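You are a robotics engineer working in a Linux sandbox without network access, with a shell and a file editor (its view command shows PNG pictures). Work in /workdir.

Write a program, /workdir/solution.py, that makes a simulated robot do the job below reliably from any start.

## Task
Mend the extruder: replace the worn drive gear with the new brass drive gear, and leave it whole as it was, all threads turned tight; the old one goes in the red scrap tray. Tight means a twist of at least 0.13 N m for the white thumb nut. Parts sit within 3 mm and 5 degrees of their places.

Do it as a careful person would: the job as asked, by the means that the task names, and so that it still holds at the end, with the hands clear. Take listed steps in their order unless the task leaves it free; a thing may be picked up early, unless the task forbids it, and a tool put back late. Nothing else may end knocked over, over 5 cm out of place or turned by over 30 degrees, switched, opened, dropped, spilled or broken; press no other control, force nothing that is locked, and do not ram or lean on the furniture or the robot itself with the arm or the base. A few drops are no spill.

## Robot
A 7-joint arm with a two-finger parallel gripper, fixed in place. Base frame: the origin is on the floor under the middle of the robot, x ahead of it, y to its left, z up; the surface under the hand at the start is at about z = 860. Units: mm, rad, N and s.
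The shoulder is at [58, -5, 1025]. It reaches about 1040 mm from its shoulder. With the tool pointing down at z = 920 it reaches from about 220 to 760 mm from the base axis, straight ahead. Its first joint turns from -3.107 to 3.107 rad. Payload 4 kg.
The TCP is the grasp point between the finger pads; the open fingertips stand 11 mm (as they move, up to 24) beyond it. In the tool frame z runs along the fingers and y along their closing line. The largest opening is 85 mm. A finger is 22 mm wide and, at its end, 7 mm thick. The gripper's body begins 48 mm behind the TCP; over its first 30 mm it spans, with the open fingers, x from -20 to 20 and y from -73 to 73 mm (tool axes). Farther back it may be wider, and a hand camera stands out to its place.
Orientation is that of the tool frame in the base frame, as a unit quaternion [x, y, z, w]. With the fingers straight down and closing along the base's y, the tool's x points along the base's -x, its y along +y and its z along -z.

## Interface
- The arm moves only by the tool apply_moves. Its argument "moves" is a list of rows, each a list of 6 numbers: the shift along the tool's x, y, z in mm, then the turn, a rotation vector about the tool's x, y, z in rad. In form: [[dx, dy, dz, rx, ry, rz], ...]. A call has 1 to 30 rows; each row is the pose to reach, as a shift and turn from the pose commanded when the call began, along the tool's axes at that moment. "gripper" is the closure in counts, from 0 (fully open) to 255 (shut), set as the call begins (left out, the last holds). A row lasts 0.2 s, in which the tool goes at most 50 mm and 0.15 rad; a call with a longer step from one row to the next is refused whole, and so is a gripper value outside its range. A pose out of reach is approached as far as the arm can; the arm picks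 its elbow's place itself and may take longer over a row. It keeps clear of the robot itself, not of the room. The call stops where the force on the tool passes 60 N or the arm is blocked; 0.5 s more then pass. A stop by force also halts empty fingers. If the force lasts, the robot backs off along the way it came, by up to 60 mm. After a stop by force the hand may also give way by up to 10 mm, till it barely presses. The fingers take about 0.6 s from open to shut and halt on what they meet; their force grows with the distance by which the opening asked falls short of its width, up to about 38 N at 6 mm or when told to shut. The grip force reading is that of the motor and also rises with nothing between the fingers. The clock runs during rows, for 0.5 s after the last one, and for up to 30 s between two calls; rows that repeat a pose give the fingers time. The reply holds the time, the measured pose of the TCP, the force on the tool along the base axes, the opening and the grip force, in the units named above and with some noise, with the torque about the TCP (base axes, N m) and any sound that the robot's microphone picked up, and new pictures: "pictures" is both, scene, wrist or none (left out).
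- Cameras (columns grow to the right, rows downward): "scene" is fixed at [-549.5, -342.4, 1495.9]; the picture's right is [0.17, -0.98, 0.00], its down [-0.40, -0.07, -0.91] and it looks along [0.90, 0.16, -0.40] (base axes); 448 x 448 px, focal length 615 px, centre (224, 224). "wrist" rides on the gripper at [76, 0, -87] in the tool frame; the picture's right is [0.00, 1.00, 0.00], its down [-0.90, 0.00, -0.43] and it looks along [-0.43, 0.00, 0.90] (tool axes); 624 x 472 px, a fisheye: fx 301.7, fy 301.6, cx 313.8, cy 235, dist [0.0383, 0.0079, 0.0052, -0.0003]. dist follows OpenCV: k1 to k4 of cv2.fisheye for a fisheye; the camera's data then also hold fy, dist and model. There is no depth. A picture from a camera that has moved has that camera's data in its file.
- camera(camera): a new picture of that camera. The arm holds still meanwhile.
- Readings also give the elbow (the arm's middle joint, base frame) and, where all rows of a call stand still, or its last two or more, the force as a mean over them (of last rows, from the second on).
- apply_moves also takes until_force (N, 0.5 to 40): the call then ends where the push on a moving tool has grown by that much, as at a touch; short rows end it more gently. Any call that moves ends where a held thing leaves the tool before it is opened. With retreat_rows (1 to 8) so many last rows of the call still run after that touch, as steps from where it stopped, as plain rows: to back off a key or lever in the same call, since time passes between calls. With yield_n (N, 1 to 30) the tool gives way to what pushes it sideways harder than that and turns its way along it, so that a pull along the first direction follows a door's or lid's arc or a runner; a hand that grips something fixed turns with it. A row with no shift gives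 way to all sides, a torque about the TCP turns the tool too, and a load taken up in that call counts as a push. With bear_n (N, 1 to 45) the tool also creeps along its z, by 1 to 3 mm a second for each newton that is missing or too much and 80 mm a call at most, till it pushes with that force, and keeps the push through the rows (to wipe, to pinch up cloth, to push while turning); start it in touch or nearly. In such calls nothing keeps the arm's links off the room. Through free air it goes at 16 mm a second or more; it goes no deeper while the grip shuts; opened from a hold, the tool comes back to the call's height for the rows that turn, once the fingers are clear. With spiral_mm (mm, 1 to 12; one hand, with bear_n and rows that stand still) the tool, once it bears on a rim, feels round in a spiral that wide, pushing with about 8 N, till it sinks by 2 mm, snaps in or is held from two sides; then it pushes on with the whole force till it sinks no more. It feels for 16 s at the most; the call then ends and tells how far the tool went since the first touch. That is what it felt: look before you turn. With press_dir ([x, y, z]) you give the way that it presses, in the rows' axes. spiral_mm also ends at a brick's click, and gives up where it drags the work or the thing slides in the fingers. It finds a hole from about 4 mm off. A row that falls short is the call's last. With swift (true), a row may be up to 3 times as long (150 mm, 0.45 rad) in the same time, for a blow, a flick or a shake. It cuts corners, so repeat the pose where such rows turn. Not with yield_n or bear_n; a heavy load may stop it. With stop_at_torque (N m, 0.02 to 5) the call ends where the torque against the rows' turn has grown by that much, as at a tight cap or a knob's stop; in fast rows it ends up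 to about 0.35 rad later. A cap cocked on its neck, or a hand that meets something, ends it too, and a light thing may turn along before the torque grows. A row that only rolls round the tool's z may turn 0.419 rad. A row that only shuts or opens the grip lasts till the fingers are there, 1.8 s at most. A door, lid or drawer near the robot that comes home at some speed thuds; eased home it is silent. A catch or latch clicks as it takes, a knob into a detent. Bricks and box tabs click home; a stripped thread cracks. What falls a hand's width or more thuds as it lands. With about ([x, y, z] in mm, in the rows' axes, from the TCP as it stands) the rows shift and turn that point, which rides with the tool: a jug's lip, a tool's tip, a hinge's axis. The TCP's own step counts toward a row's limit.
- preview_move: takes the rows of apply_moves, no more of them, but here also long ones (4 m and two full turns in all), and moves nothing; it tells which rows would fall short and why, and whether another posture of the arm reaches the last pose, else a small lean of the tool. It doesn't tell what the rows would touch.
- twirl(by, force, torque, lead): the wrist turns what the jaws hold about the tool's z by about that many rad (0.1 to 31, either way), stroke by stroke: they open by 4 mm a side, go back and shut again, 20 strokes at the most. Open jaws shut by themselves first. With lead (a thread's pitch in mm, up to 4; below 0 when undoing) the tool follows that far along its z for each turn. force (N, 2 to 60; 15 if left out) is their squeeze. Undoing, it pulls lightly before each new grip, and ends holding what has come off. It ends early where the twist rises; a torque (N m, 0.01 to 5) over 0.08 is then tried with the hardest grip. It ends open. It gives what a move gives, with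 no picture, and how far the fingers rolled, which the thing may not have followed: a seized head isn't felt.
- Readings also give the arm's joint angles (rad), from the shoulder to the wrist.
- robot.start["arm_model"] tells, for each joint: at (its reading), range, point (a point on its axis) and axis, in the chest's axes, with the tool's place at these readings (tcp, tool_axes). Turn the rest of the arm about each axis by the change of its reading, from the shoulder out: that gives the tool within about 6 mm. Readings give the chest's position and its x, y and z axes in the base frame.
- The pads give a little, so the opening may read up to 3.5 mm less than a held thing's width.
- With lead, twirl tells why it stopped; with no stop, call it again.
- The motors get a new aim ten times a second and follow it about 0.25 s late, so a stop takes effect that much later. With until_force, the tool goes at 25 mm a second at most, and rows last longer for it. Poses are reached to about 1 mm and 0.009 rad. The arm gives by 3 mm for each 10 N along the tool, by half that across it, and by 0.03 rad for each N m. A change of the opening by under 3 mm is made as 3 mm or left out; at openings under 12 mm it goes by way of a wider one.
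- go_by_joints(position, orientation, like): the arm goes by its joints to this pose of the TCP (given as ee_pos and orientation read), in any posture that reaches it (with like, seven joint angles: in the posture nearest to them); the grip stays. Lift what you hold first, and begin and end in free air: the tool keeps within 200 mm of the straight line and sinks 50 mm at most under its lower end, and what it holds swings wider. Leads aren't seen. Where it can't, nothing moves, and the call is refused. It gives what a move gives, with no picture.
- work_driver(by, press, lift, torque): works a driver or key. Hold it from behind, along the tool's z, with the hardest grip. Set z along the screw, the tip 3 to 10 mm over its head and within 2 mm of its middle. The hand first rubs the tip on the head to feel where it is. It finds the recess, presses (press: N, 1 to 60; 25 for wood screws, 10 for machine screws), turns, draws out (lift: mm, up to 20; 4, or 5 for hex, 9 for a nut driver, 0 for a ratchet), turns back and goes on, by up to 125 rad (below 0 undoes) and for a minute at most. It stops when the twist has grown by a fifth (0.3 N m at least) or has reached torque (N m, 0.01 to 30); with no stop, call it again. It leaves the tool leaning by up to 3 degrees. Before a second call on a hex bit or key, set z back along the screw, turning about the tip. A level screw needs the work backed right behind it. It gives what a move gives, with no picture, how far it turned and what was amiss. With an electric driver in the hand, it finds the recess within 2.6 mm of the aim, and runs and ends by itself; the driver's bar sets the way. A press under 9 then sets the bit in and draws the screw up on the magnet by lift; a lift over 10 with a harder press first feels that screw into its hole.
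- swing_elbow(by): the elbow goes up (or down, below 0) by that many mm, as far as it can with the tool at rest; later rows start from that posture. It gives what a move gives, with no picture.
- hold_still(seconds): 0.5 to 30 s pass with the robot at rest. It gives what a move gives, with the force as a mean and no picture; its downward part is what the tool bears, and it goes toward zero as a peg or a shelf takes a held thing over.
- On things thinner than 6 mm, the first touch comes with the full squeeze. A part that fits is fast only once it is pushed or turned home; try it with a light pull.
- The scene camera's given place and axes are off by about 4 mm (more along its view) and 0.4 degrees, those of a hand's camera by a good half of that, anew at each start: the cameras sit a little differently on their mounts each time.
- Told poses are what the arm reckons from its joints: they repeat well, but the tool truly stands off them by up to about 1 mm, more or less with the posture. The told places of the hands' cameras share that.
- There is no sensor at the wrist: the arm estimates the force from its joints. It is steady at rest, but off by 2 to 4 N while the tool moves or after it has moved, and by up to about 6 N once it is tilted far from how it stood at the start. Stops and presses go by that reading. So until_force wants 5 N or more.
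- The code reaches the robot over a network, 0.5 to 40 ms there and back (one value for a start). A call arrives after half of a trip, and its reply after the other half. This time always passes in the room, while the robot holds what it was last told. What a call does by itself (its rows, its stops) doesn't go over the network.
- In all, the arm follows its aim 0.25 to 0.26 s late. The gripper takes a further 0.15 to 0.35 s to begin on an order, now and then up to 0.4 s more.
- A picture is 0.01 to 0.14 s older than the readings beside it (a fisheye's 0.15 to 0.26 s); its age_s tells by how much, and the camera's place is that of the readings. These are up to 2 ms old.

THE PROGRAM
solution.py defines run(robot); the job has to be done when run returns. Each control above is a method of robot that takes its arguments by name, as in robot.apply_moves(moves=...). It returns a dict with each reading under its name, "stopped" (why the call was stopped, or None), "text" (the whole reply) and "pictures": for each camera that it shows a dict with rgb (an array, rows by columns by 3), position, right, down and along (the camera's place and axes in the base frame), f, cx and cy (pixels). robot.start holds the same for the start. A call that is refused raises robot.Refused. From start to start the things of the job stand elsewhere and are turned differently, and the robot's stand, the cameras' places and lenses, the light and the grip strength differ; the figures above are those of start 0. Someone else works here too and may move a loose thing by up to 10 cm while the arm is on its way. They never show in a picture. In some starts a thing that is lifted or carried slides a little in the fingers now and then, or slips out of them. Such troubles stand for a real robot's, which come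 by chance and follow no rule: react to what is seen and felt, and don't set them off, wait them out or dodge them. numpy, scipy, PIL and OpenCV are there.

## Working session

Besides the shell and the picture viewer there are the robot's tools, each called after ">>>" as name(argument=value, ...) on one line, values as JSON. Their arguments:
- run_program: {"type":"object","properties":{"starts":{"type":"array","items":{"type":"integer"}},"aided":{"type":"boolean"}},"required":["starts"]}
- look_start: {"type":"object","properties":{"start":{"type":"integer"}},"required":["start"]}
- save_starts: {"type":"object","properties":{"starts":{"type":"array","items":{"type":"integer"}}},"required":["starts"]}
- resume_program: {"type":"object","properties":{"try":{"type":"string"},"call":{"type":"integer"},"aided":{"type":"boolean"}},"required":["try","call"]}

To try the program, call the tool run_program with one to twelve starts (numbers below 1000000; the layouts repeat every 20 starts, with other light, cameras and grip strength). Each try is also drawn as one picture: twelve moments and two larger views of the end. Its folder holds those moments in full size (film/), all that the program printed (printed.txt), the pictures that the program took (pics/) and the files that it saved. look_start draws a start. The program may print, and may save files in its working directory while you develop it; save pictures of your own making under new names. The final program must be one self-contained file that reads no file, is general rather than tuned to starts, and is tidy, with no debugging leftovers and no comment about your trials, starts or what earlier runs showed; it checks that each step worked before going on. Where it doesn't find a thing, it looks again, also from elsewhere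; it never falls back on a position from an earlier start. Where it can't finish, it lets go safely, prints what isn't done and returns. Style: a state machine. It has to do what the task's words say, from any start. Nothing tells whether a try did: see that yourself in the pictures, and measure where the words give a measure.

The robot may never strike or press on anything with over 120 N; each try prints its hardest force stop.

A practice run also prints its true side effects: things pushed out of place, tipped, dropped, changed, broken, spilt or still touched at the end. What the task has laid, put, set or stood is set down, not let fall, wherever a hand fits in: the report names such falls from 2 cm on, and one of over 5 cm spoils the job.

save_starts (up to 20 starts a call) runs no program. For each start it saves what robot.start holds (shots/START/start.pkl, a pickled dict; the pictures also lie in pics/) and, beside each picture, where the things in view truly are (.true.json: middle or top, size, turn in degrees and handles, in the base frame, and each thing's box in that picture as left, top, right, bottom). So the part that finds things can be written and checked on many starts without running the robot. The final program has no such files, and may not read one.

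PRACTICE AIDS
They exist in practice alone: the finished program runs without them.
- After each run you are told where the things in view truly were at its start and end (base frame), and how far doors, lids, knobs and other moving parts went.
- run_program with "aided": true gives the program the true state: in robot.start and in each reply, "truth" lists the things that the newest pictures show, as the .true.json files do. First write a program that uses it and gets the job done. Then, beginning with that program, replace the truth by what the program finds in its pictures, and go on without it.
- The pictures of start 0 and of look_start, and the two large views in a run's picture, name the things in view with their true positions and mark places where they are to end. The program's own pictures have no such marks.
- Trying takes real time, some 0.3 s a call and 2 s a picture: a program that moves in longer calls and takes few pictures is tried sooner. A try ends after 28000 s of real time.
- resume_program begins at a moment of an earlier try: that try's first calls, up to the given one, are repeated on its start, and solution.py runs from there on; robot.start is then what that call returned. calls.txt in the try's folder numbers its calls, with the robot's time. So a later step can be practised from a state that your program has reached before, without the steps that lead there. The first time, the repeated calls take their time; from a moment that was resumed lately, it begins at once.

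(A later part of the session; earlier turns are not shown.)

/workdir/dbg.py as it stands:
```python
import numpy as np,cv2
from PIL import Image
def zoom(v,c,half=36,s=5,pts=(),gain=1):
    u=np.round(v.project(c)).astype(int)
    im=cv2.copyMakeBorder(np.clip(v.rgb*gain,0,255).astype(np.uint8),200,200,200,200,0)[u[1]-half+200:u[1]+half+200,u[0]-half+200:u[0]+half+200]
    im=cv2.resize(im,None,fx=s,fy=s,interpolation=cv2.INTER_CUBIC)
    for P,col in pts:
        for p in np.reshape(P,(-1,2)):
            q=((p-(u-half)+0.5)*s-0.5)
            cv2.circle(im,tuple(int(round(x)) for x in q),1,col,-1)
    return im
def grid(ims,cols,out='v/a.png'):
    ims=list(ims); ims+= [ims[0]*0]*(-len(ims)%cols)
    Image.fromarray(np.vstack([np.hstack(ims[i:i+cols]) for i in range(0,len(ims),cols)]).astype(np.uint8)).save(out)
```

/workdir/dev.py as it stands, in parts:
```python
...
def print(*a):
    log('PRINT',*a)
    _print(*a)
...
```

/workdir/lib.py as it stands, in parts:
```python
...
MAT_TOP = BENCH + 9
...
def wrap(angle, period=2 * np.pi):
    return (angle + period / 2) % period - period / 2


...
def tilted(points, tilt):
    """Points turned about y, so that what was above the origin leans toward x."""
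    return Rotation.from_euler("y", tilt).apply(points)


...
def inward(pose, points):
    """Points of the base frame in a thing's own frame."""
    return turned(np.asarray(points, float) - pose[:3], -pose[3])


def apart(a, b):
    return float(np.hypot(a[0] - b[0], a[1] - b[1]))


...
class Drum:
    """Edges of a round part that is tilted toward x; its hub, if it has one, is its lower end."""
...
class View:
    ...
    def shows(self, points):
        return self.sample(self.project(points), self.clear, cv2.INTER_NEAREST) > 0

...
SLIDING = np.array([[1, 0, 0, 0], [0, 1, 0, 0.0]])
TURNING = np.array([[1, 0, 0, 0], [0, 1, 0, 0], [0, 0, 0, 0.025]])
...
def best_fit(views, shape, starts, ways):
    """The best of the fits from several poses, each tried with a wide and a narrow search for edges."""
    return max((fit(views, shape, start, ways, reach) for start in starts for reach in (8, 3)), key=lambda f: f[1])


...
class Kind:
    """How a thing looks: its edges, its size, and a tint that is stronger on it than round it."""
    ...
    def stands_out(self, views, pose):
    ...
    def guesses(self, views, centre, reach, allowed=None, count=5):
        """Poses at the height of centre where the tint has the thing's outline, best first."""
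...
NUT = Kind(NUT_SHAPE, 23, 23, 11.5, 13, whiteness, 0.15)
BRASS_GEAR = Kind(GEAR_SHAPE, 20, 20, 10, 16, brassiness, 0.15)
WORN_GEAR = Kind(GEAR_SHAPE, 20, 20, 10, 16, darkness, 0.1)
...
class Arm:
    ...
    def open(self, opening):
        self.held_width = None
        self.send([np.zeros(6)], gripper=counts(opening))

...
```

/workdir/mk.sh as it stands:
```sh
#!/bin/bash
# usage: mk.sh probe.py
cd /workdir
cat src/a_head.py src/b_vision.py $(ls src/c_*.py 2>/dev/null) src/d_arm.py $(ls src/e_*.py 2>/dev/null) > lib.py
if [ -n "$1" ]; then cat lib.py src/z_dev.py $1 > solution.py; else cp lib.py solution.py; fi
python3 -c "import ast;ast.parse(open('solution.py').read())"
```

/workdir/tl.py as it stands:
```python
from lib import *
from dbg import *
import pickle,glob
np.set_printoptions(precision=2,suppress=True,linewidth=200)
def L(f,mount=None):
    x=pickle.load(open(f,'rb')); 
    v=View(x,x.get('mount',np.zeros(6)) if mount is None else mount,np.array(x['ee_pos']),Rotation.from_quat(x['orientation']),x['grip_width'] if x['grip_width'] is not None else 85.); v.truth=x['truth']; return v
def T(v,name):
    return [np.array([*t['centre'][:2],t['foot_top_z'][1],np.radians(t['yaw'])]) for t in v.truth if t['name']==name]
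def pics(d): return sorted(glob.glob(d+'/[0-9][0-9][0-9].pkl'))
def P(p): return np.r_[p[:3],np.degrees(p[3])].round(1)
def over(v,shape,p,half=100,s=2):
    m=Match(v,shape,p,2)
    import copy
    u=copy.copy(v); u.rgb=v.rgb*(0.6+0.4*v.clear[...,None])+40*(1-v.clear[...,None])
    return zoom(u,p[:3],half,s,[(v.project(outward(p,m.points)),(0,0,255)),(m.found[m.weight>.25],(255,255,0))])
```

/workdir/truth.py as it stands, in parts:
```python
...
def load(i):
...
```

```bash
cd /workdir && grep -l "slipped" runs/*/log.txt; for d in $(grep -l "slipped" runs/*/log.txt); do echo == $d; n=$(grep -n "slipped" $d | head -1 | cut -d: -f1); sed -n "$((n-22)),$((n+2))p" $d | cut -c1-230; done
```

```text
runs/016_start26/log.txt
runs/016_start32/log.txt
== runs/016_start26/log.txt
   fit best [ 369.4 -299.3  889.  -134.6] -> [ 369.8 -299.4  889.  -134.6] 0.94
   fit best [ 372.4 -297.8  889.     0. ] -> [ 369.8 -299.4  889.     0. ] 0.94
   fit best [ 349.9 -281.3  889.     0. ] -> [ 349.2 -280.1  889.     0. ] 0.22
   fit best [ 396.4 -284.3  889.     0. ] -> [ 396.7 -282.4  889.     0. ] 0.15
   fit best [ 348.4 -318.8  889.     0. ] -> [ 347.6 -318.7  889.     0. ] 0.1
STATE CHOOSE worn gear t 675.1 call 187 grasp [ -0.4  -0.  -10.9  -0.1] pose [ 369.8 -299.4  889.  -134.6] body [ 554.4 -153.6  923.   224.2]
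STATE PICK_UP brass gear t 675.1 call 187 grasp [ -0.4  -0.  -10.9  -0.1] pose [ 418.9 -207.5  885.   180. ] body [ 554.4 -153.6  923.   224.2]
#188 mv {n:3,end:[0.07,0.18,-68.1,0.0,0.0,0.0]} | t 676.5 p [369.1, -300.1, 1002.6] ypr [-134.5    0.2    0.2] F [-1.1, 0.7, -1.3] Tz -0.05 w 30.4 0.0 q37 -0.508 1.386 
#189 mv {gripper:155,n:4,end:[101.0,-29.28,0.8,0.0,-0.0,0.0]} | t 677.9 p [419.7, -207.0, 1001.6] ypr [-134.5   -0.4   -0.2] F [0.9, 0.0, 0.1] Tz -0.1 w 33.6 0.0 q37 -0.536 1.127 
#190 mv {n:3,end:[-0.26,0.08,84.6,-0.0,0.01,0.0]} | t 679.0 p [418.8, -207.8, 916.3] ypr [-135.     0.1    0. ] F [0.6, 0.0, 0.0] Tz 0.09 w 33.6 0.0 q37 -0.531 1.049 
#191 hold  | t 680.0 p [419.0, -207.6, 916.8] ypr [-135.     0.1    0.1] F [0.55, -0.06, 0.13] Tz 0.08 w 33.6 0.0 q37 -0.531 1.047 
#192 picture
   fit best [ 418.9 -207.5  885.   180. ] -> [ 418.2 -207.3  885.   180. ] 0.88
   fit best [ 414.4 -210.5  885.     0. ] -> [ 418.2 -207.3  885.     0. ] 0.9
#193 mv {n:1,end:[-0.36,-0.85,3.8,0.0,-0.0,0.0]} | t 680.7 p [418.5, -207.5, 912.5] ypr [-135.     0.1    0.1] F [0.8, -0.8, -0.3] Tz -0.1 w 33.6 0.1 q37 -0.527 1.045 
#194 mv {until_force:6.0,n:10,end:[-0.02,-0.04,16.5,0.0,0.0,0.0]} | t 683.2 p [418.3, -206.8, 896.4] ypr [-135.     0.4   -0.2] F [0.1, -0.4, -0.2] Tz -0.08 w 33.6 0.1 q37 -0.517 1.038 
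#195 mv {gripper:255,n:1,end:[0.0,0.0,0.0,0.0,0.0,0.0]} | t 684.4 p [418.4, -207.9, 896.7] ypr [-135.     0.4   -0.2] F [0.19, -0.55, -0.07] Tz -0.12 w 19.6 39.4 q37 -0.518 1.04 
#196 hold  | t 685.4 p [418.3, -207.9, 896.7] ypr [-135.     0.4   -0.2] F [0.4, -0.69, -0.06] Tz -0.12 w 19.6 39.3 q37 -0.518 1.04 
#197 picture
   fit best [ 418.5 -207.7  885.  -135.1] -> [ 418.5 -208.1  885.  -135.1] 0.81
STATE PUT_ON brass gear t 685.4 call 197 grasp [  0.    0.2 -11.7  -0.5] pose None body [ 554.4 -153.6  923.   224.2]
#198 mv {n:2,end:[0.25,-0.1,-31.3,0.0,0.0,0.0]} | t 686.5 p [418.5, -207.4, 928.0] ypr [-135.     0.2   -0.3] F [-0.2, 1.0, -0.5] Tz -0.04 w 0.0 32.2 q37 -0.534 1.065 stopped in row 2: the held thing left the tool; the commanded p
PRINT PUT_ON, brass gear: it slipped out of the fingers
STATE RECOVER brass gear t 686.5 call 198 grasp [  0.    0.2 -11.7  -0.5] pose None body [ 554.4 -153.6  923.   224.2]
#199 mv {gripper:155,n:1,end:[0.0,0.0,0.0,0.0,0.0,0.0]} | t 687.6 p [418.5, -207.4, 928.0] ypr [-135.     0.2   -0.3] F [-0.16, 0.95, -0.51] Tz -0.04 w 32.8 0.0 q37 -0.534 1.065 
== runs/016_start32/log.txt
STATE CHOOSE worn gear t 653.3 call 174 grasp [  0.6   0.  -11.3  -0.2] pose [ 579.1  -79.8  885.  -136.3] body [ 461.3 -108.4  923.   217.3]
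STATE PICK_UP worn gear t 653.3 call 174 grasp [  0.6   0.  -11.3  -0.2] pose [ 579.1  -79.8  885.  -136.3] body [ 461.3 -108.4  923.   217.3]
#175 mv {n:1,end:[-0.88,1.0,12.7,0.0,-0.0,-0.01]} | t 654.1 p [578.8, -80.2, 916.8] ypr [-135.6    0.1   -0.1] F [0.7, -1.1, 0.5] Tz 0.02 w 30.7 0.1 q37 -0.808 0.503 
#176 hold  | t 655.1 p [578.8, -80.5, 917.2] ypr [-135.6    0.1    0. ] F [0.82, -1.03, 0.64] Tz -0.01 w 30.7 0.1 q37 -0.808 0.503 
#177 picture
   fit best [ 579.1  -79.8  885.  -136.3] -> [ 578.9  -79.9  885.  -136.3] 0.81
   fit best [ 538.6 -103.8  885.     0. ] -> [ 538.2 -105.6  885.     0. ] 0.23
   fit best [580.6 -78.3 885.    0. ] -> [578.9 -79.9 885.    0. ] 0.8
   fit best [607.6 -55.8 885.    0. ] -> [607.4 -54.6 885.    0. ] 0.09
   fit best [568.6 -82.8 885.    0. ] -> [566.4 -81.  885.    0. ] 0.15
   fit best [537.1 -45.3 885.    0. ] -> [536.2 -46.3 885.    0. ] 0.42
#178 mv {n:1,end:[0.51,-0.32,4.2,0.0,-0.0,0.0]} | t 655.9 p [579.1, -79.4, 913.4] ypr [-135.6    0.1    0. ] F [1.2, -0.6, 0.3] Tz 0.04 w 30.7 0.0 q37 -0.805 0.499 
#179 mv {n:1,end:[-0.28,0.15,0.24,0.0,-0.0,0.0]} | t 656.6 p [578.8, -80.6, 912.9] ypr [-136.1    0.1    0. ] F [1.1, -0.4, 0.0] Tz -0.01 w 30.7 0.0 q37 -0.803 0.494 
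#180 mv {n:1,end:[0.35,-0.24,-0.06,0.0,-0.0,-0.0]} | t 657.3 p [579.4, -79.1, 913.0] ypr [-135.7   -0.1   -0.3] F [1.6, 0.1, -0.5] Tz -0.11 w 30.7 0.1 q37 -0.803 0.499 
#181 mv {n:1,end:[-0.53,0.16,0.0,-0.0,0.0,0.0]} | t 658.0 p [579.5, -80.1, 913.1] ypr [-135.8   -0.    -0.3] F [0.7, 0.5, 0.1] Tz -0.08 w 30.7 0.0 q37 -0.803 0.499 
#182 mv {until_force:6.0,n:10,end:[0.01,0.07,16.6,0.0,0.0,0.0]} | t 660.5 p [578.8, -80.9, 896.2] ypr [-135.8   -0.1   -0.1] F [-0.1, -0.1, 0.9] Tz 0.04 w 30.7 0.1 q37 -0.789 0.489 
#183 mv {gripper:255,n:1,end:[0.0,0.0,0.0,0.0,0.0,0.0]} | t 661.6 p [578.8, -80.8, 896.3] ypr [-135.8   -0.1   -0.1] F [-0.11, 0.06, 0.85] Tz 0.0 w 19.5 26.5 q37 -0.789 0.489 
#184 hold  | t 662.6 p [578.8, -80.8, 896.3] ypr [-135.8   -0.1   -0.1] F [-0.09, 0.19, 0.92] Tz -0.01 w 19.5 26.8 q37 -0.789 0.489 
#185 picture
   fit best [ 579.3  -80.3  885.  -136.3] -> [ 579.2  -80.4  885.  -136.3] 0.85
STATE SCRAP worn gear t 662.6 call 185 grasp [ -0.5  -0.  -11.3  -0.5] pose None body [ 461.3 -108.4  923.   217.3]
#186 mv {n:2,end:[-0.04,-0.08,-32.2,0.0,0.0,0.0]} | t 663.8 p [579.0, -79.8, 928.8] ypr [-135.8   -0.1   -0.1] F [0.8, -0.8, 0.0] Tz -0.09 w 0.0 22.1 q37 -0.803 0.515 stopped in row 2: the held thing left the tool; the commanded p
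PRINT SCRAP, worn gear: it slipped out of the fingers
STATE RECOVER worn gear t 663.8 call 186 grasp [ -0.5  -0.  -11.3  -0.5] pose None body [ 461.3 -108.4  923.   217.3]
#187 mv {gripper:155,n:1,end:[0.0,0.0,0.0,0.0,0.0,0.0]} | t 665.1 p [579.0, -79.8, 928.7] ypr [-135.8   -0.1   -0.1] F [0.79, -0.89, 0.08] Tz -0.08 w 32.8 0.0 q37 -0.803 0.515 
```

```bash
cd /workdir && ./mk.sh && cat > t14.py <<'EOF'
from tl import *
import time
for s in (26,32,40,41,42,43,47,49):
    d='runs/017_start%d'%s
    for f in pics(d)[-9:]:
        v=L(f)
        print(f[-15:],v.tcp.round(0),[(t['name'][:9],np.round(t['centre'],1).tolist(),t['yaw'],t.get('tilt'),t['foot_top_z']) for t in v.truth if ('nut' in t['name'] or 'brass' in t['name']) and t['foot_top_z'][0]<900])
    if s==32: break
print(v.truth[0])
EOF
python3 t14.py
```

```text
start26/165.pkl [ 503.  -92. 1002.] [('brass dri', [561.0, -51.0, 879.0], 46.0, 90, [869.0, 890.0]), ('white thu', [617.0, -89.0, 875.0], -138.0, 0, [869.0, 882.0])]
start26/168.pkl [ 602.  -92. 1002.] [('brass dri', [561.0, -51.0, 879.0], 46.0, 90, [869.0, 890.0]), ('white thu', [617.0, -89.0, 875.0], -138.0, 0, [869.0, 882.0])]
start26/171.pkl [ 538.  -57. 1002.] [('brass dri', [561.0, -51.0, 879.0], 46.0, 90, [869.0, 890.0]), ('white thu', [617.0, -89.0, 875.0], -138.0, 0, [869.0, 882.0])]
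start26/175.pkl [617. -90. 915.] [('brass dri', [561.0, -51.0, 879.0], 46.0, 90, [869.0, 890.0]), ('white thu', [617.0, -89.0, 875.0], -138.0, 0, [869.0, 882.0])]
start26/180.pkl [617. -91. 897.] [('brass dri', [561.0, -51.0, 879.0], 46.0, 90, [869.0, 890.0]), ('white thu', [617.0, -90.0, 876.0], -138.0, 1, [869.0, 882.0])]
start26/185.pkl [624.   6. 935.] [('brass dri', [561.0, -51.0, 879.0], 46.0, 90, [869.0, 890.0])]
start26/192.pkl [ 575.  -45. 1002.] [('brass dri', [561.0, -51.0, 879.0], 46.0, 90, [869.0, 890.0]), ('white thu', [640.0, -11.0, 879.0], 122.0, 33, [865.0, 892.0])]
start26/195.pkl [ 675.  -44. 1002.] [('brass dri', [561.0, -51.0, 879.0], 46.0, 90, [869.0, 890.0]), ('white thu', [640.0, -11.0, 879.0], 122.0, 33, [865.0, 892.0])]
start26/198.pkl [ 611.   -9. 1002.] [('brass dri', [561.0, -51.0, 879.0], 46.0, 90, [869.0, 890.0]), ('white thu', [640.0, -11.0, 879.0], 122.0, 33, [865.0, 892.0])]
start32/147.pkl [ 528. -128. 1002.] [('brass dri', [576.0, -91.0, 879.0], 163.0, 90, [868.0, 890.0]), ('white thu', [575.0, 11.0, 875.0], -177.0, 0, [869.0, 882.0])]
start32/150.pkl [ 627. -129. 1002.] [('brass dri', [576.0, -91.0, 879.0], 163.0, 90, [868.0, 890.0]), ('white thu', [575.0, 11.0, 875.0], -177.0, 0, [869.0, 882.0])]
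start32/153.pkl [ 565.  -93. 1002.] [('brass dri', [576.0, -91.0, 879.0], 163.0, 90, [868.0, 890.0]), ('white thu', [575.0, 11.0, 875.0], -177.0, 0, [869.0, 882.0])]
start32/157.pkl [576.  11. 914.] [('brass dri', [576.0, -91.0, 879.0], 163.0, 90, [868.0, 890.0]), ('white thu', [575.0, 11.0, 875.0], -177.0, 0, [869.0, 882.0])]
start32/163.pkl [575.  12. 897.] [('brass dri', [576.0, -91.0, 879.0], 163.0, 90, [868.0, 890.0]), ('white thu', [575.0, 11.0, 876.0], -176.0, 0, [869.0, 882.0])]
start32/168.pkl [539.  -7. 935.] [('brass dri', [576.0, -91.0, 879.0], 163.0, 90, [868.0, 890.0])]
start32/175.pkl [ 488.  -56. 1001.] [('brass dri', [576.0, -91.0, 879.0], 163.0, 90, [868.0, 890.0]), ('white thu', [560.0, -29.0, 875.0], 100.0, 0, [869.0, 882.0])]
start32/179.pkl [ 588.  -57. 1002.] [('brass dri', [576.0, -91.0, 879.0], 163.0, 90, [868.0, 890.0]), ('white thu', [560.0, -29.0, 875.0], 100.0, 0, [869.0, 882.0])]
start32/182.pkl [ 525.  -20. 1002.] [('brass dri', [576.0, -91.0, 879.0], 163.0, 90, [868.0, 890.0]), ('white thu', [560.0, -29.0, 875.0], 100.0, 0, [869.0, 882.0])]
{'name': 'extruder body', 'centre': [456.0, -102.0, 914.0], 'size': [120.0, 100.0, 91.0], 'yaw': -143.0, 'tilt': 0, 'foot_top_z': [869.0, 960.0]}
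```

```bash
cd /workdir && cat > t14.py <<'EOF'
from tl import *
import time
def fallen(up,tilt,radius,length,bore,hr=0,hl=0):
    prof=tilted([(r*s,0,z) for r,z in ((radius,length/2),(radius,-length/2),(hr,-length/2-hl)) for s in(-1,1)],-tilt)
    k=Kind(Drum(-tilt,-prof[:,2].max(),radius,length,bore,hr,hl),up.length,up.width,up.corner,np.ptp(prof[:,2]),up.tint,up.contrast)
    k.tilt=tilt; k.ways=TURNING if 0<tilt<3 else SLIDING
    return k
POST={'nut':[fallen(NUT,np.radians(t),11.6,8,3.3,7,5) for t in(0,27,47,90,180)],
 'brass':[fallen(BRASS_GEAR,np.radians(t),9.8,16,3.1) for t in(0,90)],
 'worn':[fallen(WORN_GEAR,np.radians(t),9.8,16,3.1) for t in(0,90)]}
UPK={'nut':NUT,'brass':BRASS_GEAR,'worn':WORN_GEAR}
def test(f,key):
    v=L(f)
    for t in v.truth:
        if key in t['name'] and t['foot_top_z'][0]<875:
            c=np.array(t['centre'],float)
            if np.linalg.norm(c-v.tcp)<30 and v.tcp[2]<905 or not v.shows(c[None])[0]: continue
            up=UPK[key]; t0=time.time()
            g=up.guesses([v],np.r_[c[:2],MAT_TOP+up.height,0],25,count=1)
            if not g: print(f[-15:],key,'noguess',t['tilt']); continue
            g=g[0]
            p,q=best_fit([v],up.shape,[g],SLIDING)
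            out='up %.2f (%.1f)'%(q,apart(p,c))
            for k in POST[key]:
                p,q=best_fit([v],k.shape,[np.r_[g[:2],MAT_TOP+k.height,y] for y in (np.arange(8)*np.pi/4 if k.ways is TURNING else [0])],k.ways)
                out+=' | %d: %.2f (%.1f) y%d %s'%(np.degrees(k.tilt),q,apart(p,c),np.degrees(wrap(p[3])),'' if k.stands_out([v],p) else 'X')
            print(f[-15:],key,'tilt',t['tilt'],'d%d'%np.linalg.norm(v.place-c),out,'%.1fs'%(time.time()-t0))
if __name__=='__main__':
  for s in (26,32,40,41,42,43,47,49):
    for f in pics('runs/017_start%d'%s)[-6:]: test(f,'nut')
EOF
python3 t14.py
```

```text
start26/175.pkl nut tilt 0 d148 up 0.94 (1.3) | 0: 0.96 (1.3) y0  | 27: 0.54 (3.4) y-133  | 47: 0.56 (3.8) y-143  | 90: 0.42 (1.1) y34  | 180: 0.28 (4.8) y0  1.7s
start26/192.pkl nut tilt 33 d212 up 0.55 (1.2) | 0: 0.58 (1.0) y0  | 27: 0.82 (0.5) y-24  | 47: 0.69 (1.1) y-38  | 90: 0.45 (2.7) y-132  | 180: 0.35 (1.9) y0  1.7s
start26/195.pkl nut tilt 33 d214 up 0.63 (1.3) | 0: 0.65 (1.2) y0  | 27: 0.87 (0.8) y-22  | 47: 0.66 (1.3) y-33  | 90: 0.53 (2.2) y-41  | 180: 0.32 (0.9) y0  1.7s
start26/198.pkl nut tilt 33 d220 up 0.46 (1.3) | 0: 0.49 (1.3) y0  | 27: 0.93 (0.7) y-29  | 47: 0.68 (1.6) y-39  | 90: 0.47 (1.7) y175  | 180: 0.36 (3.3) y0  1.7s
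start32/157.pkl nut tilt 0 d143 up 0.98 (0.6) | 0: 0.97 (0.6) y0  | 27: 0.45 (1.8) y-137  | 47: 0.47 (2.1) y-132 X | 90: 0.35 (0.6) y-135  | 180: 0.33 (1.9) y0  1.7s
start32/175.pkl nut tilt 0 d213 up 0.97 (1.5) | 0: 0.98 (1.5) y0  | 27: 0.72 (2.9) y-18  | 47: 0.61 (1.5) y-61  | 90: 0.46 (2.0) y-42  | 180: 0.49 (1.5) y0  1.7s
start32/179.pkl nut tilt 0 d213 up 0.94 (1.5) | 0: 0.96 (1.5) y0  | 27: 0.72 (2.8) y-19  | 47: 0.62 (1.5) y-70  | 90: 0.43 (1.7) y-44  | 180: 0.46 (1.4) y0  1.6s
start32/182.pkl nut tilt 0 d219 up 0.88 (1.3) | 0: 0.89 (1.3) y0  | 27: 0.75 (0.8) y-111  | 47: 0.64 (1.8) y-121  | 90: 0.41 (2.9) y-135 X | 180: 0.43 (1.3) y0  1.6s
start40/159.pkl nut tilt 0 d147 up 0.95 (1.1) | 0: 0.94 (1.1) y0  | 27: 0.46 (1.9) y-137  | 47: 0.49 (2.4) y-137 X | 90: 0.42 (1.1) y-144  | 180: 0.35 (2.1) y0  1.6s
start40/177.pkl nut tilt 0 d216 up 0.93 (0.7) | 0: 0.96 (0.7) y0  | 27: 0.71 (1.5) y-67  | 47: 0.61 (0.8) y-121  | 90: 0.43 (1.5) y0  | 180: 0.50 (0.6) y0  1.5s
start40/180.pkl nut tilt 0 d217 up 0.92 (0.6) | 0: 0.93 (0.7) y0  | 27: 0.69 (0.9) y-79  | 47: 0.61 (0.7) y-48  | 90: 0.41 (0.7) y-45  | 180: 0.50 (0.5) y0  1.5s
start40/183.pkl nut tilt 0 d226 up 0.82 (0.6) | 0: 0.87 (0.7) y0  | 27: 0.85 (0.1) y-116  | 47: 0.72 (1.9) y-101  | 90: 0.43 (2.2) y-129  | 180: 0.35 (0.9) y0  1.6s
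start41/164.pkl nut tilt 0 d148 up 0.99 (0.7) | 0: 0.99 (0.7) y0  | 27: 0.55 (2.7) y-139  | 47: 0.55 (3.4) y-140  | 90: 0.38 (4.6) y-131 X | 180: 0.26 (4.5) y0  1.5s
start41/181.pkl nut tilt 0 d218 up 0.92 (1.4) | 0: 0.95 (1.4) y0  | 27: 0.69 (2.7) y-79  | 47: 0.58 (1.3) y-93  | 90: 0.44 (0.3) y34  | 180: 0.50 (1.6) y0  1.6s
start41/184.pkl nut tilt 0 d219 up 0.88 (1.9) | 0: 0.81 (2.0) y0  | 27: 0.67 (1.7) y-13  | 47: 0.58 (1.8) y-84  | 90: 0.43 (1.8) y-43  | 180: 0.45 (2.2) y0  1.5s
start41/187.pkl nut tilt 0 d224 up 0.86 (1.3) | 0: 0.89 (1.3) y0  | 27: 0.82 (2.0) y-113  | 47: 0.60 (3.9) y-132  | 90: 0.50 (1.5) y-12  | 180: 0.36 (2.4) y0  1.5s
start42/168.pkl nut tilt 0 d145 up 0.98 (1.4) | 0: 0.97 (1.4) y0  | 27: 0.52 (3.6) y-137  | 47: 0.55 (4.0) y-141  | 90: 0.32 (7.2) y-137 X | 180: 0.27 (5.1) y0  1.6s
start42/185.pkl nut tilt 23 d211 up 0.78 (1.3) | 0: 0.76 (1.3) y0  | 27: 0.84 (0.9) y-55  | 47: 0.56 (1.1) y-48  | 90: 0.40 (0.6) y6  | 180: 0.39 (1.2) y0  1.5s
start42/188.pkl nut tilt 23 d214 up 0.75 (1.3) | 0: 0.72 (1.5) y0  | 27: 0.79 (1.3) y-69  | 47: 0.62 (1.3) y0  | 90: 0.42 (0.5) y6  | 180: 0.36 (1.1) y0  1.5s
start42/191.pkl nut tilt 23 d218 up 0.78 (1.9) | 0: 0.79 (1.9) y0  | 27: 0.88 (1.8) y-96  | 47: 0.62 (1.8) y-43  | 90: 0.50 (0.6) y-6  | 180: 0.44 (3.2) y0  1.5s
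start43/188.pkl nut tilt 0 d148 up 0.94 (2.2) | 0: 0.95 (2.2) y0  | 27: 0.58 (2.4) y-134  | 47: 0.50 (2.0) y-113  | 90: 0.42 (2.8) y-90  | 180: 0.33 (3.1) y0  1.5s
start43/207.pkl nut tilt 0 d217 up 0.96 (1.9) | 0: 0.97 (1.9) y0  | 27: 0.73 (1.0) y-65  | 47: 0.65 (1.9) y-115  | 90: 0.47 (1.4) y-48  | 180: 0.52 (1.7) y0  1.5s
start43/210.pkl nut tilt 0 d217 up 0.90 (1.7) | 0: 0.93 (1.8) y0  | 27: 0.71 (1.7) y-49  | 47: 0.65 (1.9) y-87  | 90: 0.45 (1.3) y-135  | 180: 0.50 (1.7) y0  1.5s
start43/213.pkl nut tilt 0 d227 up 0.91 (1.9) | 0: 0.92 (1.9) y0  | 27: 0.87 (0.9) y-98  | 47: 0.76 (1.4) y-123  | 90: 0.44 (0.8) y-95  | 180: 0.42 (0.7) y0  1.7s
start47/171.pkl nut tilt 0 d143 up 0.97 (1.0) | 0: 0.92 (1.1) y0  | 27: 0.45 (2.4) y-136 X | 47: 0.40 (2.8) y-114 X | 90: 0.52 (1.1) y-129  | 180: 0.38 (2.7) y0  1.7s
start47/189.pkl nut tilt 180 d210 up 1.00 (1.1) | 0: 0.96 (1.1) y0  | 27: 0.70 (1.2) y-157  | 47: 0.55 (1.1) y-159  | 90: 0.47 (1.8) y-40  | 180: 0.85 (1.1) y0  1.6s
start47/192.pkl nut tilt 180 d211 up 1.00 (1.3) | 0: 0.98 (1.2) y0  | 27: 0.73 (2.4) y-98  | 47: 0.54 (1.2) y-47  | 90: 0.53 (2.4) y-89  | 180: 0.88 (1.4) y0  1.6s
start47/195.pkl nut tilt 180 d218 up 0.66 (1.9) | 0: 0.73 (1.9) y0  | 27: 0.70 (1.7) y46  | 47: 0.59 (2.4) y-132 X | 90: 0.50 (2.1) y49  | 180: 0.78 (1.2) y0  1.6s
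start49/164.pkl nut tilt 0 d151 up 0.96 (0.4) | 0: 0.95 (0.4) y0  | 27: 0.52 (2.3) y-136 X | 47: 0.53 (2.5) y-124 X | 90: 0.40 (1.7) y69 X | 180: 0.40 (2.5) y0  1.7s
start49/181.pkl nut tilt 0 d219 up 1.00 (0.5) | 0: 1.00 (0.5) y0  | 27: 0.76 (1.0) y4  | 47: 0.64 (0.7) y36  | 90: 0.50 (0.7) y94  | 180: 0.57 (0.3) y0  1.6s
start49/184.pkl nut tilt 0 d220 up 0.96 (0.9) | 0: 0.97 (0.9) y0  | 27: 0.73 (0.7) y30  | 47: 0.65 (1.1) y15  | 90: 0.49 (1.1) y92  | 180: 0.56 (0.8) y0  1.5s
start49/187.pkl nut tilt 0 d220 up 0.88 (0.6) | 0: 0.91 (0.6) y0  | 27: 0.86 (1.8) y-115  | 47: 0.59 (2.4) y-92  | 90: 0.44 (1.0) y-6  | 180: 0.55 (1.2) y0  1.7s
```

```bash
cd /workdir && cat > t15.py <<'EOF'
from tl import *
ims=[]
for f in ['47/171','47/189','47/192','47/195','49/164','49/181','49/184','49/187']:
    v=L('runs/017_start%s.pkl'%f)
    t=[t for t in v.truth if 'nut' in t['name'] and t['foot_top_z'][0]<875][0]
    print(t)
    ims.append(zoom(v,np.array(t['centre']),32,5))
grid(ims,4)
EOF
python3 t15.py
```

```text
{'name': 'white thumb nut', 'centre': [453.0, -369.0, 875.0], 'size': [23.0, 23.0, 13.0], 'yaw': -140.0, 'tilt': 0, 'foot_top_z': [869.0, 882.0]}
{'name': 'white thumb nut', 'centre': [411.0, -355.0, 875.0], 'size': [23.0, 23.0, 13.0], 'yaw': 15.0, 'tilt': 180, 'foot_top_z': [869.0, 882.0]}
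{'name': 'white thumb nut', 'centre': [411.0, -355.0, 875.0], 'size': [23.0, 23.0, 13.0], 'yaw': 15.0, 'tilt': 180, 'foot_top_z': [869.0, 882.0]}
{'name': 'white thumb nut', 'centre': [411.0, -355.0, 875.0], 'size': [23.0, 23.0, 13.0], 'yaw': 15.0, 'tilt': 180, 'foot_top_z': [869.0, 882.0]}
{'name': 'white thumb nut', 'centre': [373.0, -182.0, 875.0], 'size': [23.0, 23.0, 13.0], 'yaw': -136.0, 'tilt': 0, 'foot_top_z': [869.0, 882.0]}
{'name': 'white thumb nut', 'centre': [417.0, -206.0, 875.0], 'size': [23.0, 23.0, 13.0], 'yaw': -167.0, 'tilt': 0, 'foot_top_z': [869.0, 882.0]}
{'name': 'white thumb nut', 'centre': [417.0, -206.0, 875.0], 'size': [23.0, 23.0, 13.0], 'yaw': -167.0, 'tilt': 0, 'foot_top_z': [869.0, 882.0]}
{'name': 'white thumb nut', 'centre': [417.0, -206.0, 875.0], 'size': [23.0, 23.0, 13.0], 'yaw': -167.0, 'tilt': 0, 'foot_top_z': [869.0, 882.0]}
```

View /workdir/v/a.png

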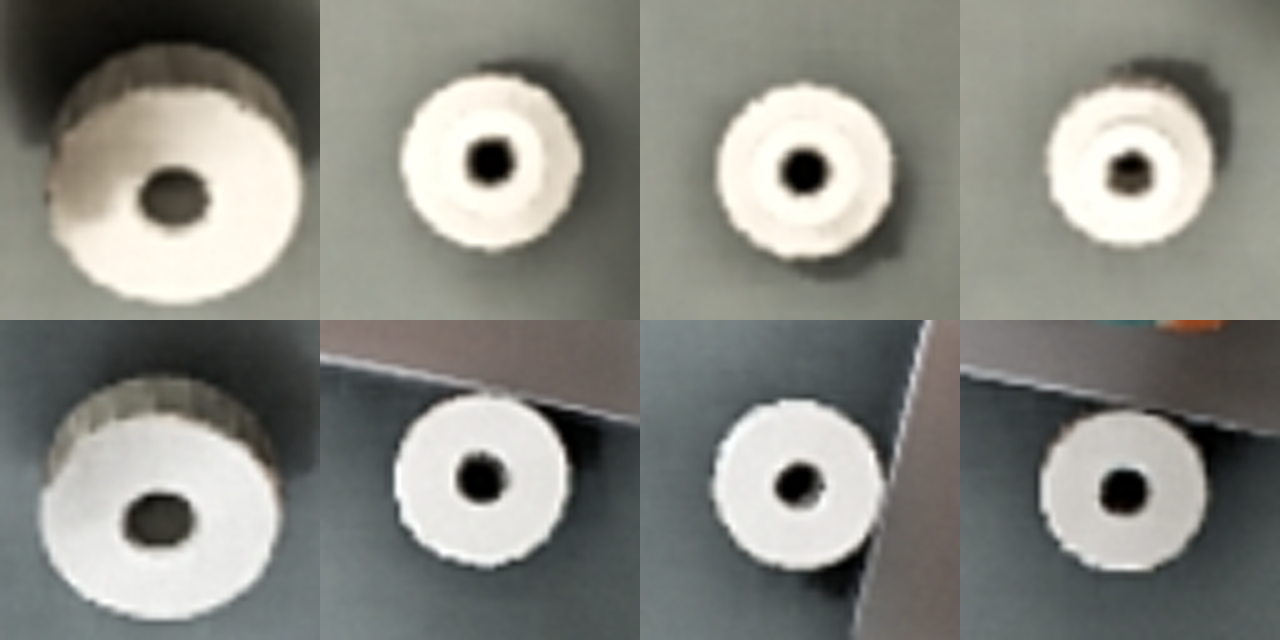

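```bash
cd /workdir && cat > t16.py <<'EOF'
from t14 import *
for s in (26,32,40,41,42,43,47,49):
    for f in pics('runs/017_start%d'%s)[-14:-5]: test(f,'brass')
for f in pics('runs/016_start32'):
    if 174<int(f[-7:-4])<215: test(f,'worn')
EOF
python3 t16.py
```

```text
start26/146.pkl brass tilt 0 d149 up 0.22 (7.9) | 0: 0.24 (8.8) y0  | 90: 0.40 (8.2) y41 X 0.5s
start26/165.pkl brass tilt 90 d212 up 0.50 (1.7) | 0: 0.62 (2.5) y0  | 90: 0.72 (1.8) y-44  0.4s
start26/168.pkl brass tilt 90 d212 up 0.50 (2.7) | 0: 0.49 (4.0) y0  | 90: 0.62 (2.4) y45  0.5s
start26/171.pkl brass tilt 90 d219 up 0.39 (2.0) | 0: 0.39 (5.7) y0  | 90: 0.82 (1.3) y135  0.5s
start26/175.pkl brass tilt 90 d166 up 0.53 (0.3) | 0: 0.55 (3.6) y0  | 90: 0.84 (2.0) y136  0.5s
start32/118.pkl brass tilt 0 d284 up 0.97 (1.4) | 0: 0.95 (1.2) y0  | 90: 0.63 (1.1) y-39  0.5s
start32/129.pkl brass tilt 0 d144 up 0.16 (6.3) | 0: 0.27 (6.6) y0  | 90: 0.33 (6.3) y-143 X 0.5s
start32/147.pkl brass tilt 90 d207 up 0.50 (1.2) | 0: 0.58 (1.1) y0  | 90: 0.80 (0.7) y-108  0.5s
start32/150.pkl brass tilt 90 d208 up 0.47 (1.4) | 0: 0.53 (1.0) y0  | 90: 0.73 (0.9) y-107  0.5s
start32/153.pkl brass tilt 90 d217 up 0.47 (1.6) | 0: 0.54 (1.6) y0  | 90: 0.81 (0.3) y73  0.5s
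start40/120.pkl brass noguess 0
start40/127.pkl brass tilt 0 d178 up 0.27 (6.3) | 0: 0.24 (7.2) y0  | 90: 0.35 (10.5) y21 X 0.5s
start40/132.pkl brass tilt 0 d147 up 0.23 (6.9) | 0: 0.25 (7.3) y0  | 90: 0.37 (7.4) y44 X 0.5s
start40/149.pkl brass tilt 90 d209 up 0.46 (0.8) | 0: 0.58 (4.2) y0  | 90: 0.83 (1.1) y133  0.4s
start40/152.pkl brass tilt 90 d210 up 0.52 (0.5) | 0: 0.55 (3.0) y0  | 90: 0.67 (1.0) y133  0.5s
start40/155.pkl brass tilt 90 d216 up 0.50 (2.4) | 0: 0.44 (3.0) y0  | 90: 0.70 (1.1) y133  0.5s
start40/159.pkl brass tilt 90 d176 up 0.52 (3.6) | 0: 0.50 (3.6) y0  | 90: 0.46 (7.4) y-134 X 0.5s
start41/135.pkl brass tilt 0 d148 up 0.19 (7.5) | 0: 0.27 (8.3) y0  | 90: 0.30 (7.9) y-109 X 0.5s
start41/154.pkl brass tilt 90 d213 up 0.53 (2.2) | 0: 0.49 (1.0) y0  | 90: 0.80 (1.3) y-45  0.4s
start41/157.pkl brass tilt 90 d213 up 0.58 (2.3) | 0: 0.62 (2.4) y0  | 90: 0.72 (1.5) y135  0.4s
start41/160.pkl brass tilt 90 d219 up 0.42 (2.2) | 0: 0.48 (6.0) y0  | 90: 0.73 (0.9) y134  0.5s
start41/164.pkl brass tilt 90 d127 up 0.46 (2.0) | 0: 0.37 (3.1) y0  | 90: 0.56 (1.4) y129  0.5s
start42/136.pkl brass tilt 0 d147 up 0.20 (7.4) | 0: 0.24 (9.0) y0 X | 90: 0.32 (7.9) y42 X 0.5s
start42/158.pkl brass tilt 90 d210 up 0.51 (2.1) | 0: 0.49 (2.1) y0  | 90: 0.81 (1.5) y134  0.4s
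start42/161.pkl brass tilt 90 d211 up 0.54 (1.8) | 0: 0.65 (2.1) y0  | 90: 0.81 (1.6) y-46  0.5s
start42/164.pkl brass tilt 90 d216 up 0.52 (1.5) | 0: 0.50 (1.5) y0  | 90: 0.76 (1.3) y135  0.5s
start42/168.pkl brass tilt 90 d130 up 0.35 (5.6) | 0: 0.37 (5.6) y0  | 90: 0.43 (1.0) y127  0.5s
start43/146.pkl brass tilt 0 d143 up 0.30 (8.9) | 0: 0.28 (9.0) y0  | 90: 0.39 (5.9) y2  0.5s
start43/153.pkl brass tilt 0 d164 up 0.95 (2.0) | 0: 0.82 (1.8) y0  | 90: 0.44 (3.1) y-100  0.5s
start43/158.pkl brass tilt 0 d149 up 0.71 (1.6) | 0: 0.36 (7.3) y0 X | 90: 0.39 (5.5) y129  0.5s
start43/178.pkl brass tilt 90 d211 up 0.60 (0.4) | 0: 0.62 (0.3) y0  | 90: 0.72 (2.2) y-46  0.4s
start43/181.pkl brass tilt 90 d210 up 0.52 (0.1) | 0: 0.57 (0.8) y0  | 90: 0.64 (3.3) y43  0.4s
start43/184.pkl brass tilt 90 d217 up 0.51 (4.0) | 0: 0.50 (2.6) y0  | 90: 0.62 (1.8) y132  0.5s
start43/188.pkl brass tilt 90 d125 up 0.40 (3.2) | 0: 0.46 (3.4) y0  | 90: 0.57 (1.9) y133  0.5s
start47/127.pkl brass tilt 0 d139 up 0.24 (12.8) | 0: 0.14 (12.8) y0 X | 90: 0.25 (14.5) y65 X 0.5s
start47/134.pkl brass tilt 0 d163 up 0.99 (0.6) | 0: 0.95 (0.6) y0 X | 90: 0.48 (1.6) y-4 X 0.5s
start47/139.pkl brass tilt 0 d144 up 0.21 (7.2) | 0: 0.27 (7.5) y0  | 90: 0.40 (7.4) y-136 X 0.5s
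start47/161.pkl brass tilt 90 d206 up 0.54 (1.4) | 0: 0.47 (2.9) y0  | 90: 0.76 (0.6) y132  0.5s
start47/164.pkl brass tilt 90 d207 up 0.51 (2.5) | 0: 0.50 (3.1) y0  | 90: 0.65 (0.5) y-47  0.5s
start47/167.pkl brass tilt 90 d214 up 0.50 (1.6) | 0: 0.47 (2.8) y0  | 90: 0.73 (0.6) y133  0.5s
start49/117.pkl brass noguess 0
start49/124.pkl brass tilt 0 d179 up 0.27 (7.7) | 0: 0.24 (7.3) y0 X | 90: 0.34 (3.0) y-4  0.5s
start49/129.pkl brass tilt 0 d151 up 0.88 (0.7) | 0: 0.87 (0.8) y0  | 90: 0.36 (5.6) y131 X 0.5s
start49/154.pkl brass tilt 90 d214 up 0.51 (1.6) | 0: 0.54 (3.1) y0  | 90: 0.76 (0.6) y135  0.4s
start49/157.pkl brass tilt 90 d216 up 0.41 (2.3) | 0: 0.54 (3.0) y0  | 90: 0.65 (1.0) y132  0.5s
start49/160.pkl brass tilt 90 d221 up 0.43 (3.6) | 0: 0.48 (6.7) y0  | 90: 0.82 (0.6) y135  0.6s
start32/177.pkl worn tilt 0 d145 up 0.80 (0.9) | 0: 0.75 (0.9) y0  | 90: 0.42 (1.3) y-46  0.5s
start32/191.pkl worn tilt 90 d223 up 0.34 (9.3) | 0: 0.27 (9.7) y0  | 90: 0.44 (3.5) y-159  0.4s
start32/197.pkl worn tilt 90 d256 up 0.42 (8.8) | 0: 0.31 (9.4) y0  | 90: 0.38 (8.5) y-28  0.5s
start32/200.pkl worn tilt 90 d212 up 0.36 (11.0) | 0: 0.35 (12.3) y0  | 90: 0.41 (13.2) y132  0.4s
start32/203.pkl worn tilt 90 d263 up 0.45 (5.4) | 0: 0.37 (3.3) y0 X | 90: 0.39 (9.4) y58  0.4s
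start32/206.pkl worn tilt 90 d311 up 0.34 (9.3) | 0: 0.34 (7.0) y0 X | 90: 0.41 (7.8) y45 X 0.5s
start32/213.pkl worn tilt 90 d232 up 0.42 (4.6) | 0: 0.39 (4.6) y0  | 90: 0.49 (3.8) y-153 X 0.5s
```

```bash
cd /workdir && cat > t15.py <<'EOF'
from tl import *
ims=[]
for f in ['177','191','197','200','203','213']:
    v=L('runs/016_start32/%s.pkl'%f)
    t=[t for t in v.truth if 'worn' in t['name']][0]
    print(t)
    ims.append(zoom(v,np.array(t['centre']),32,5,gain=1.5))
for f in ['41/164','42/168']:
    v=L('runs/017_start%s.pkl'%f)
    t=[t for t in v.truth if 'brass' in t['name']][0]
    ims.append(zoom(v,np.array(t['centre']),32,5))
grid(ims,4)
EOF
python3 t15.py
```

```text
{'name': 'worn drive gear', 'centre': [578.0, -80.0, 877.0], 'size': [20.0, 20.0, 16.0], 'yaw': -136.0, 'tilt': 0, 'foot_top_z': [869.0, 885.0]}
{'name': 'worn drive gear', 'centre': [595.0, -88.0, 879.0], 'size': [20.0, 20.0, 16.0], 'yaw': -120.0, 'tilt': 90, 'foot_top_z': [866.0, 892.0]}
{'name': 'worn drive gear', 'centre': [595.0, -88.0, 879.0], 'size': [20.0, 20.0, 16.0], 'yaw': -120.0, 'tilt': 90, 'foot_top_z': [866.0, 892.0]}
{'name': 'worn drive gear', 'centre': [595.0, -88.0, 879.0], 'size': [20.0, 20.0, 16.0], 'yaw': -120.0, 'tilt': 90, 'foot_top_z': [866.0, 892.0]}
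{'name': 'worn drive gear', 'centre': [595.0, -88.0, 879.0], 'size': [20.0, 20.0, 16.0], 'yaw': -120.0, 'tilt': 90, 'foot_top_z': [866.0, 892.0]}
{'name': 'worn drive gear', 'centre': [595.0, -88.0, 879.0], 'size': [20.0, 20.0, 16.0], 'yaw': -120.0, 'tilt': 90, 'foot_top_z': [866.0, 892.0]}
```

View /workdir/v/a.png

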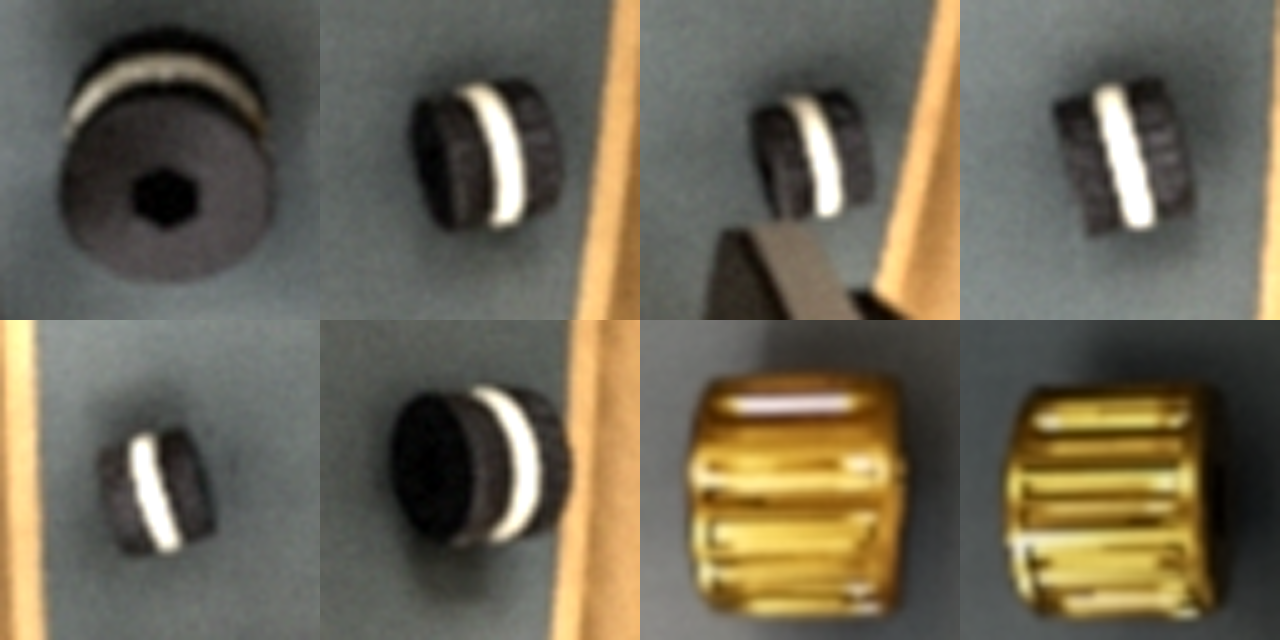

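```bash
cd /workdir && cat > t17.py <<'EOF'
from tl import *
ims=[]
for d in sorted(glob.glob('runs/017_start*')):
    st=pickle.load(open(sorted(glob.glob(d+'/state_*'))[0],'rb')); sc=st['scene']; b=sc['board']
    im=np.full((200,600,3),40,np.uint8)
    def px(p): q=inward(b,p[:3]); return int(300+q[0]),int(100-q[1])
    for c in sc['clutter']: cv2.circle(im,px(c),1,(255,255,255),-1)
    cv2.circle(im,px(st['parts'][4]['pose']),10,(255,200,0),1); cv2.circle(im,px(sc['body']),47,(255,120,0),1); cv2.circle(im,px(sc['tray']),40,(255,0,0),1)
    cv2.rectangle(im,(26,16),(574,184),(0,120,255),1)
    ims.append(im)
grid(ims,2)
EOF
python3 t17.py
```

```text
Traceback (most recent call last):
  File "/workdir/t17.py", line 8, in <module>
    cv2.circle(im,px(st['parts'][4]['pose']),10,(255,200,0),1); cv2.circle(im,px(sc['body']),47,(255,120,0),1); cv2.circle(im,px(sc['tray']),40,(255,0,0),1)
                  ~~^^^^^^^^^^^^^^^^^^^^^^^^
  File "/workdir/t17.py", line 6, in px
    def px(p): q=inward(b,p[:3]); return int(300+q[0]),int(100-q[1])
                          ~^^^^
TypeError: 'NoneType' object is not subscriptable
```

View /workdir/v/a.png

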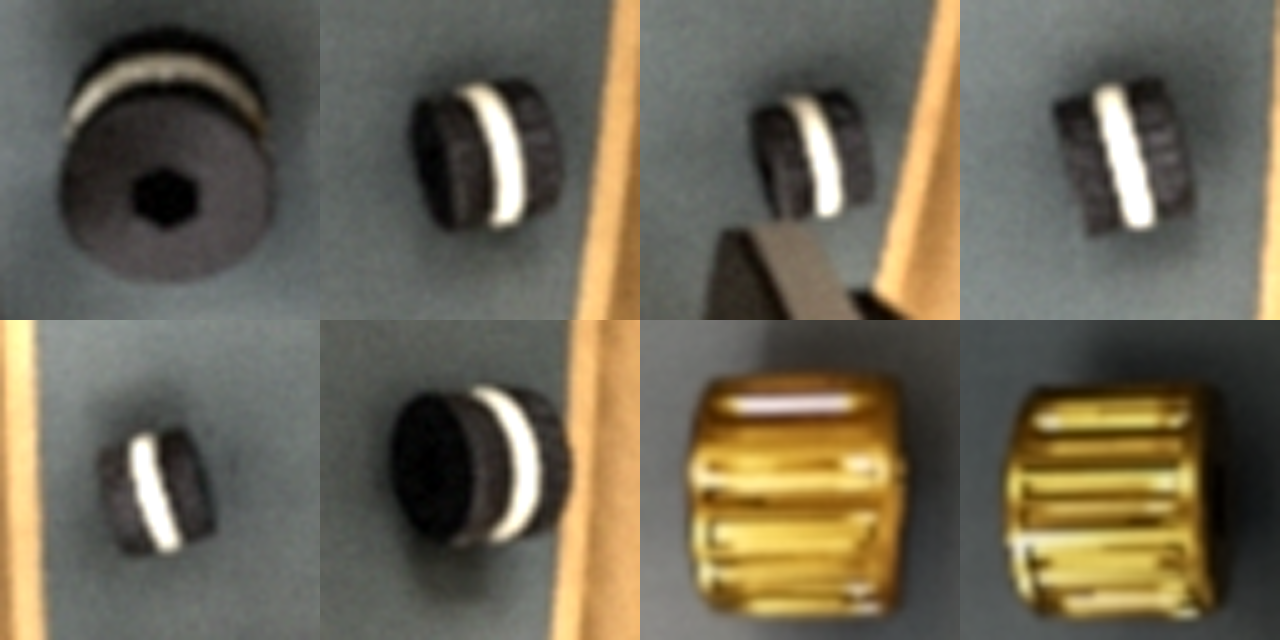

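```bash
cd /workdir && sed -i "s/state_\*'))\[0\]/state_*'))[1]/" t17.py && python3 t17.py
```

```text
(no output)
```

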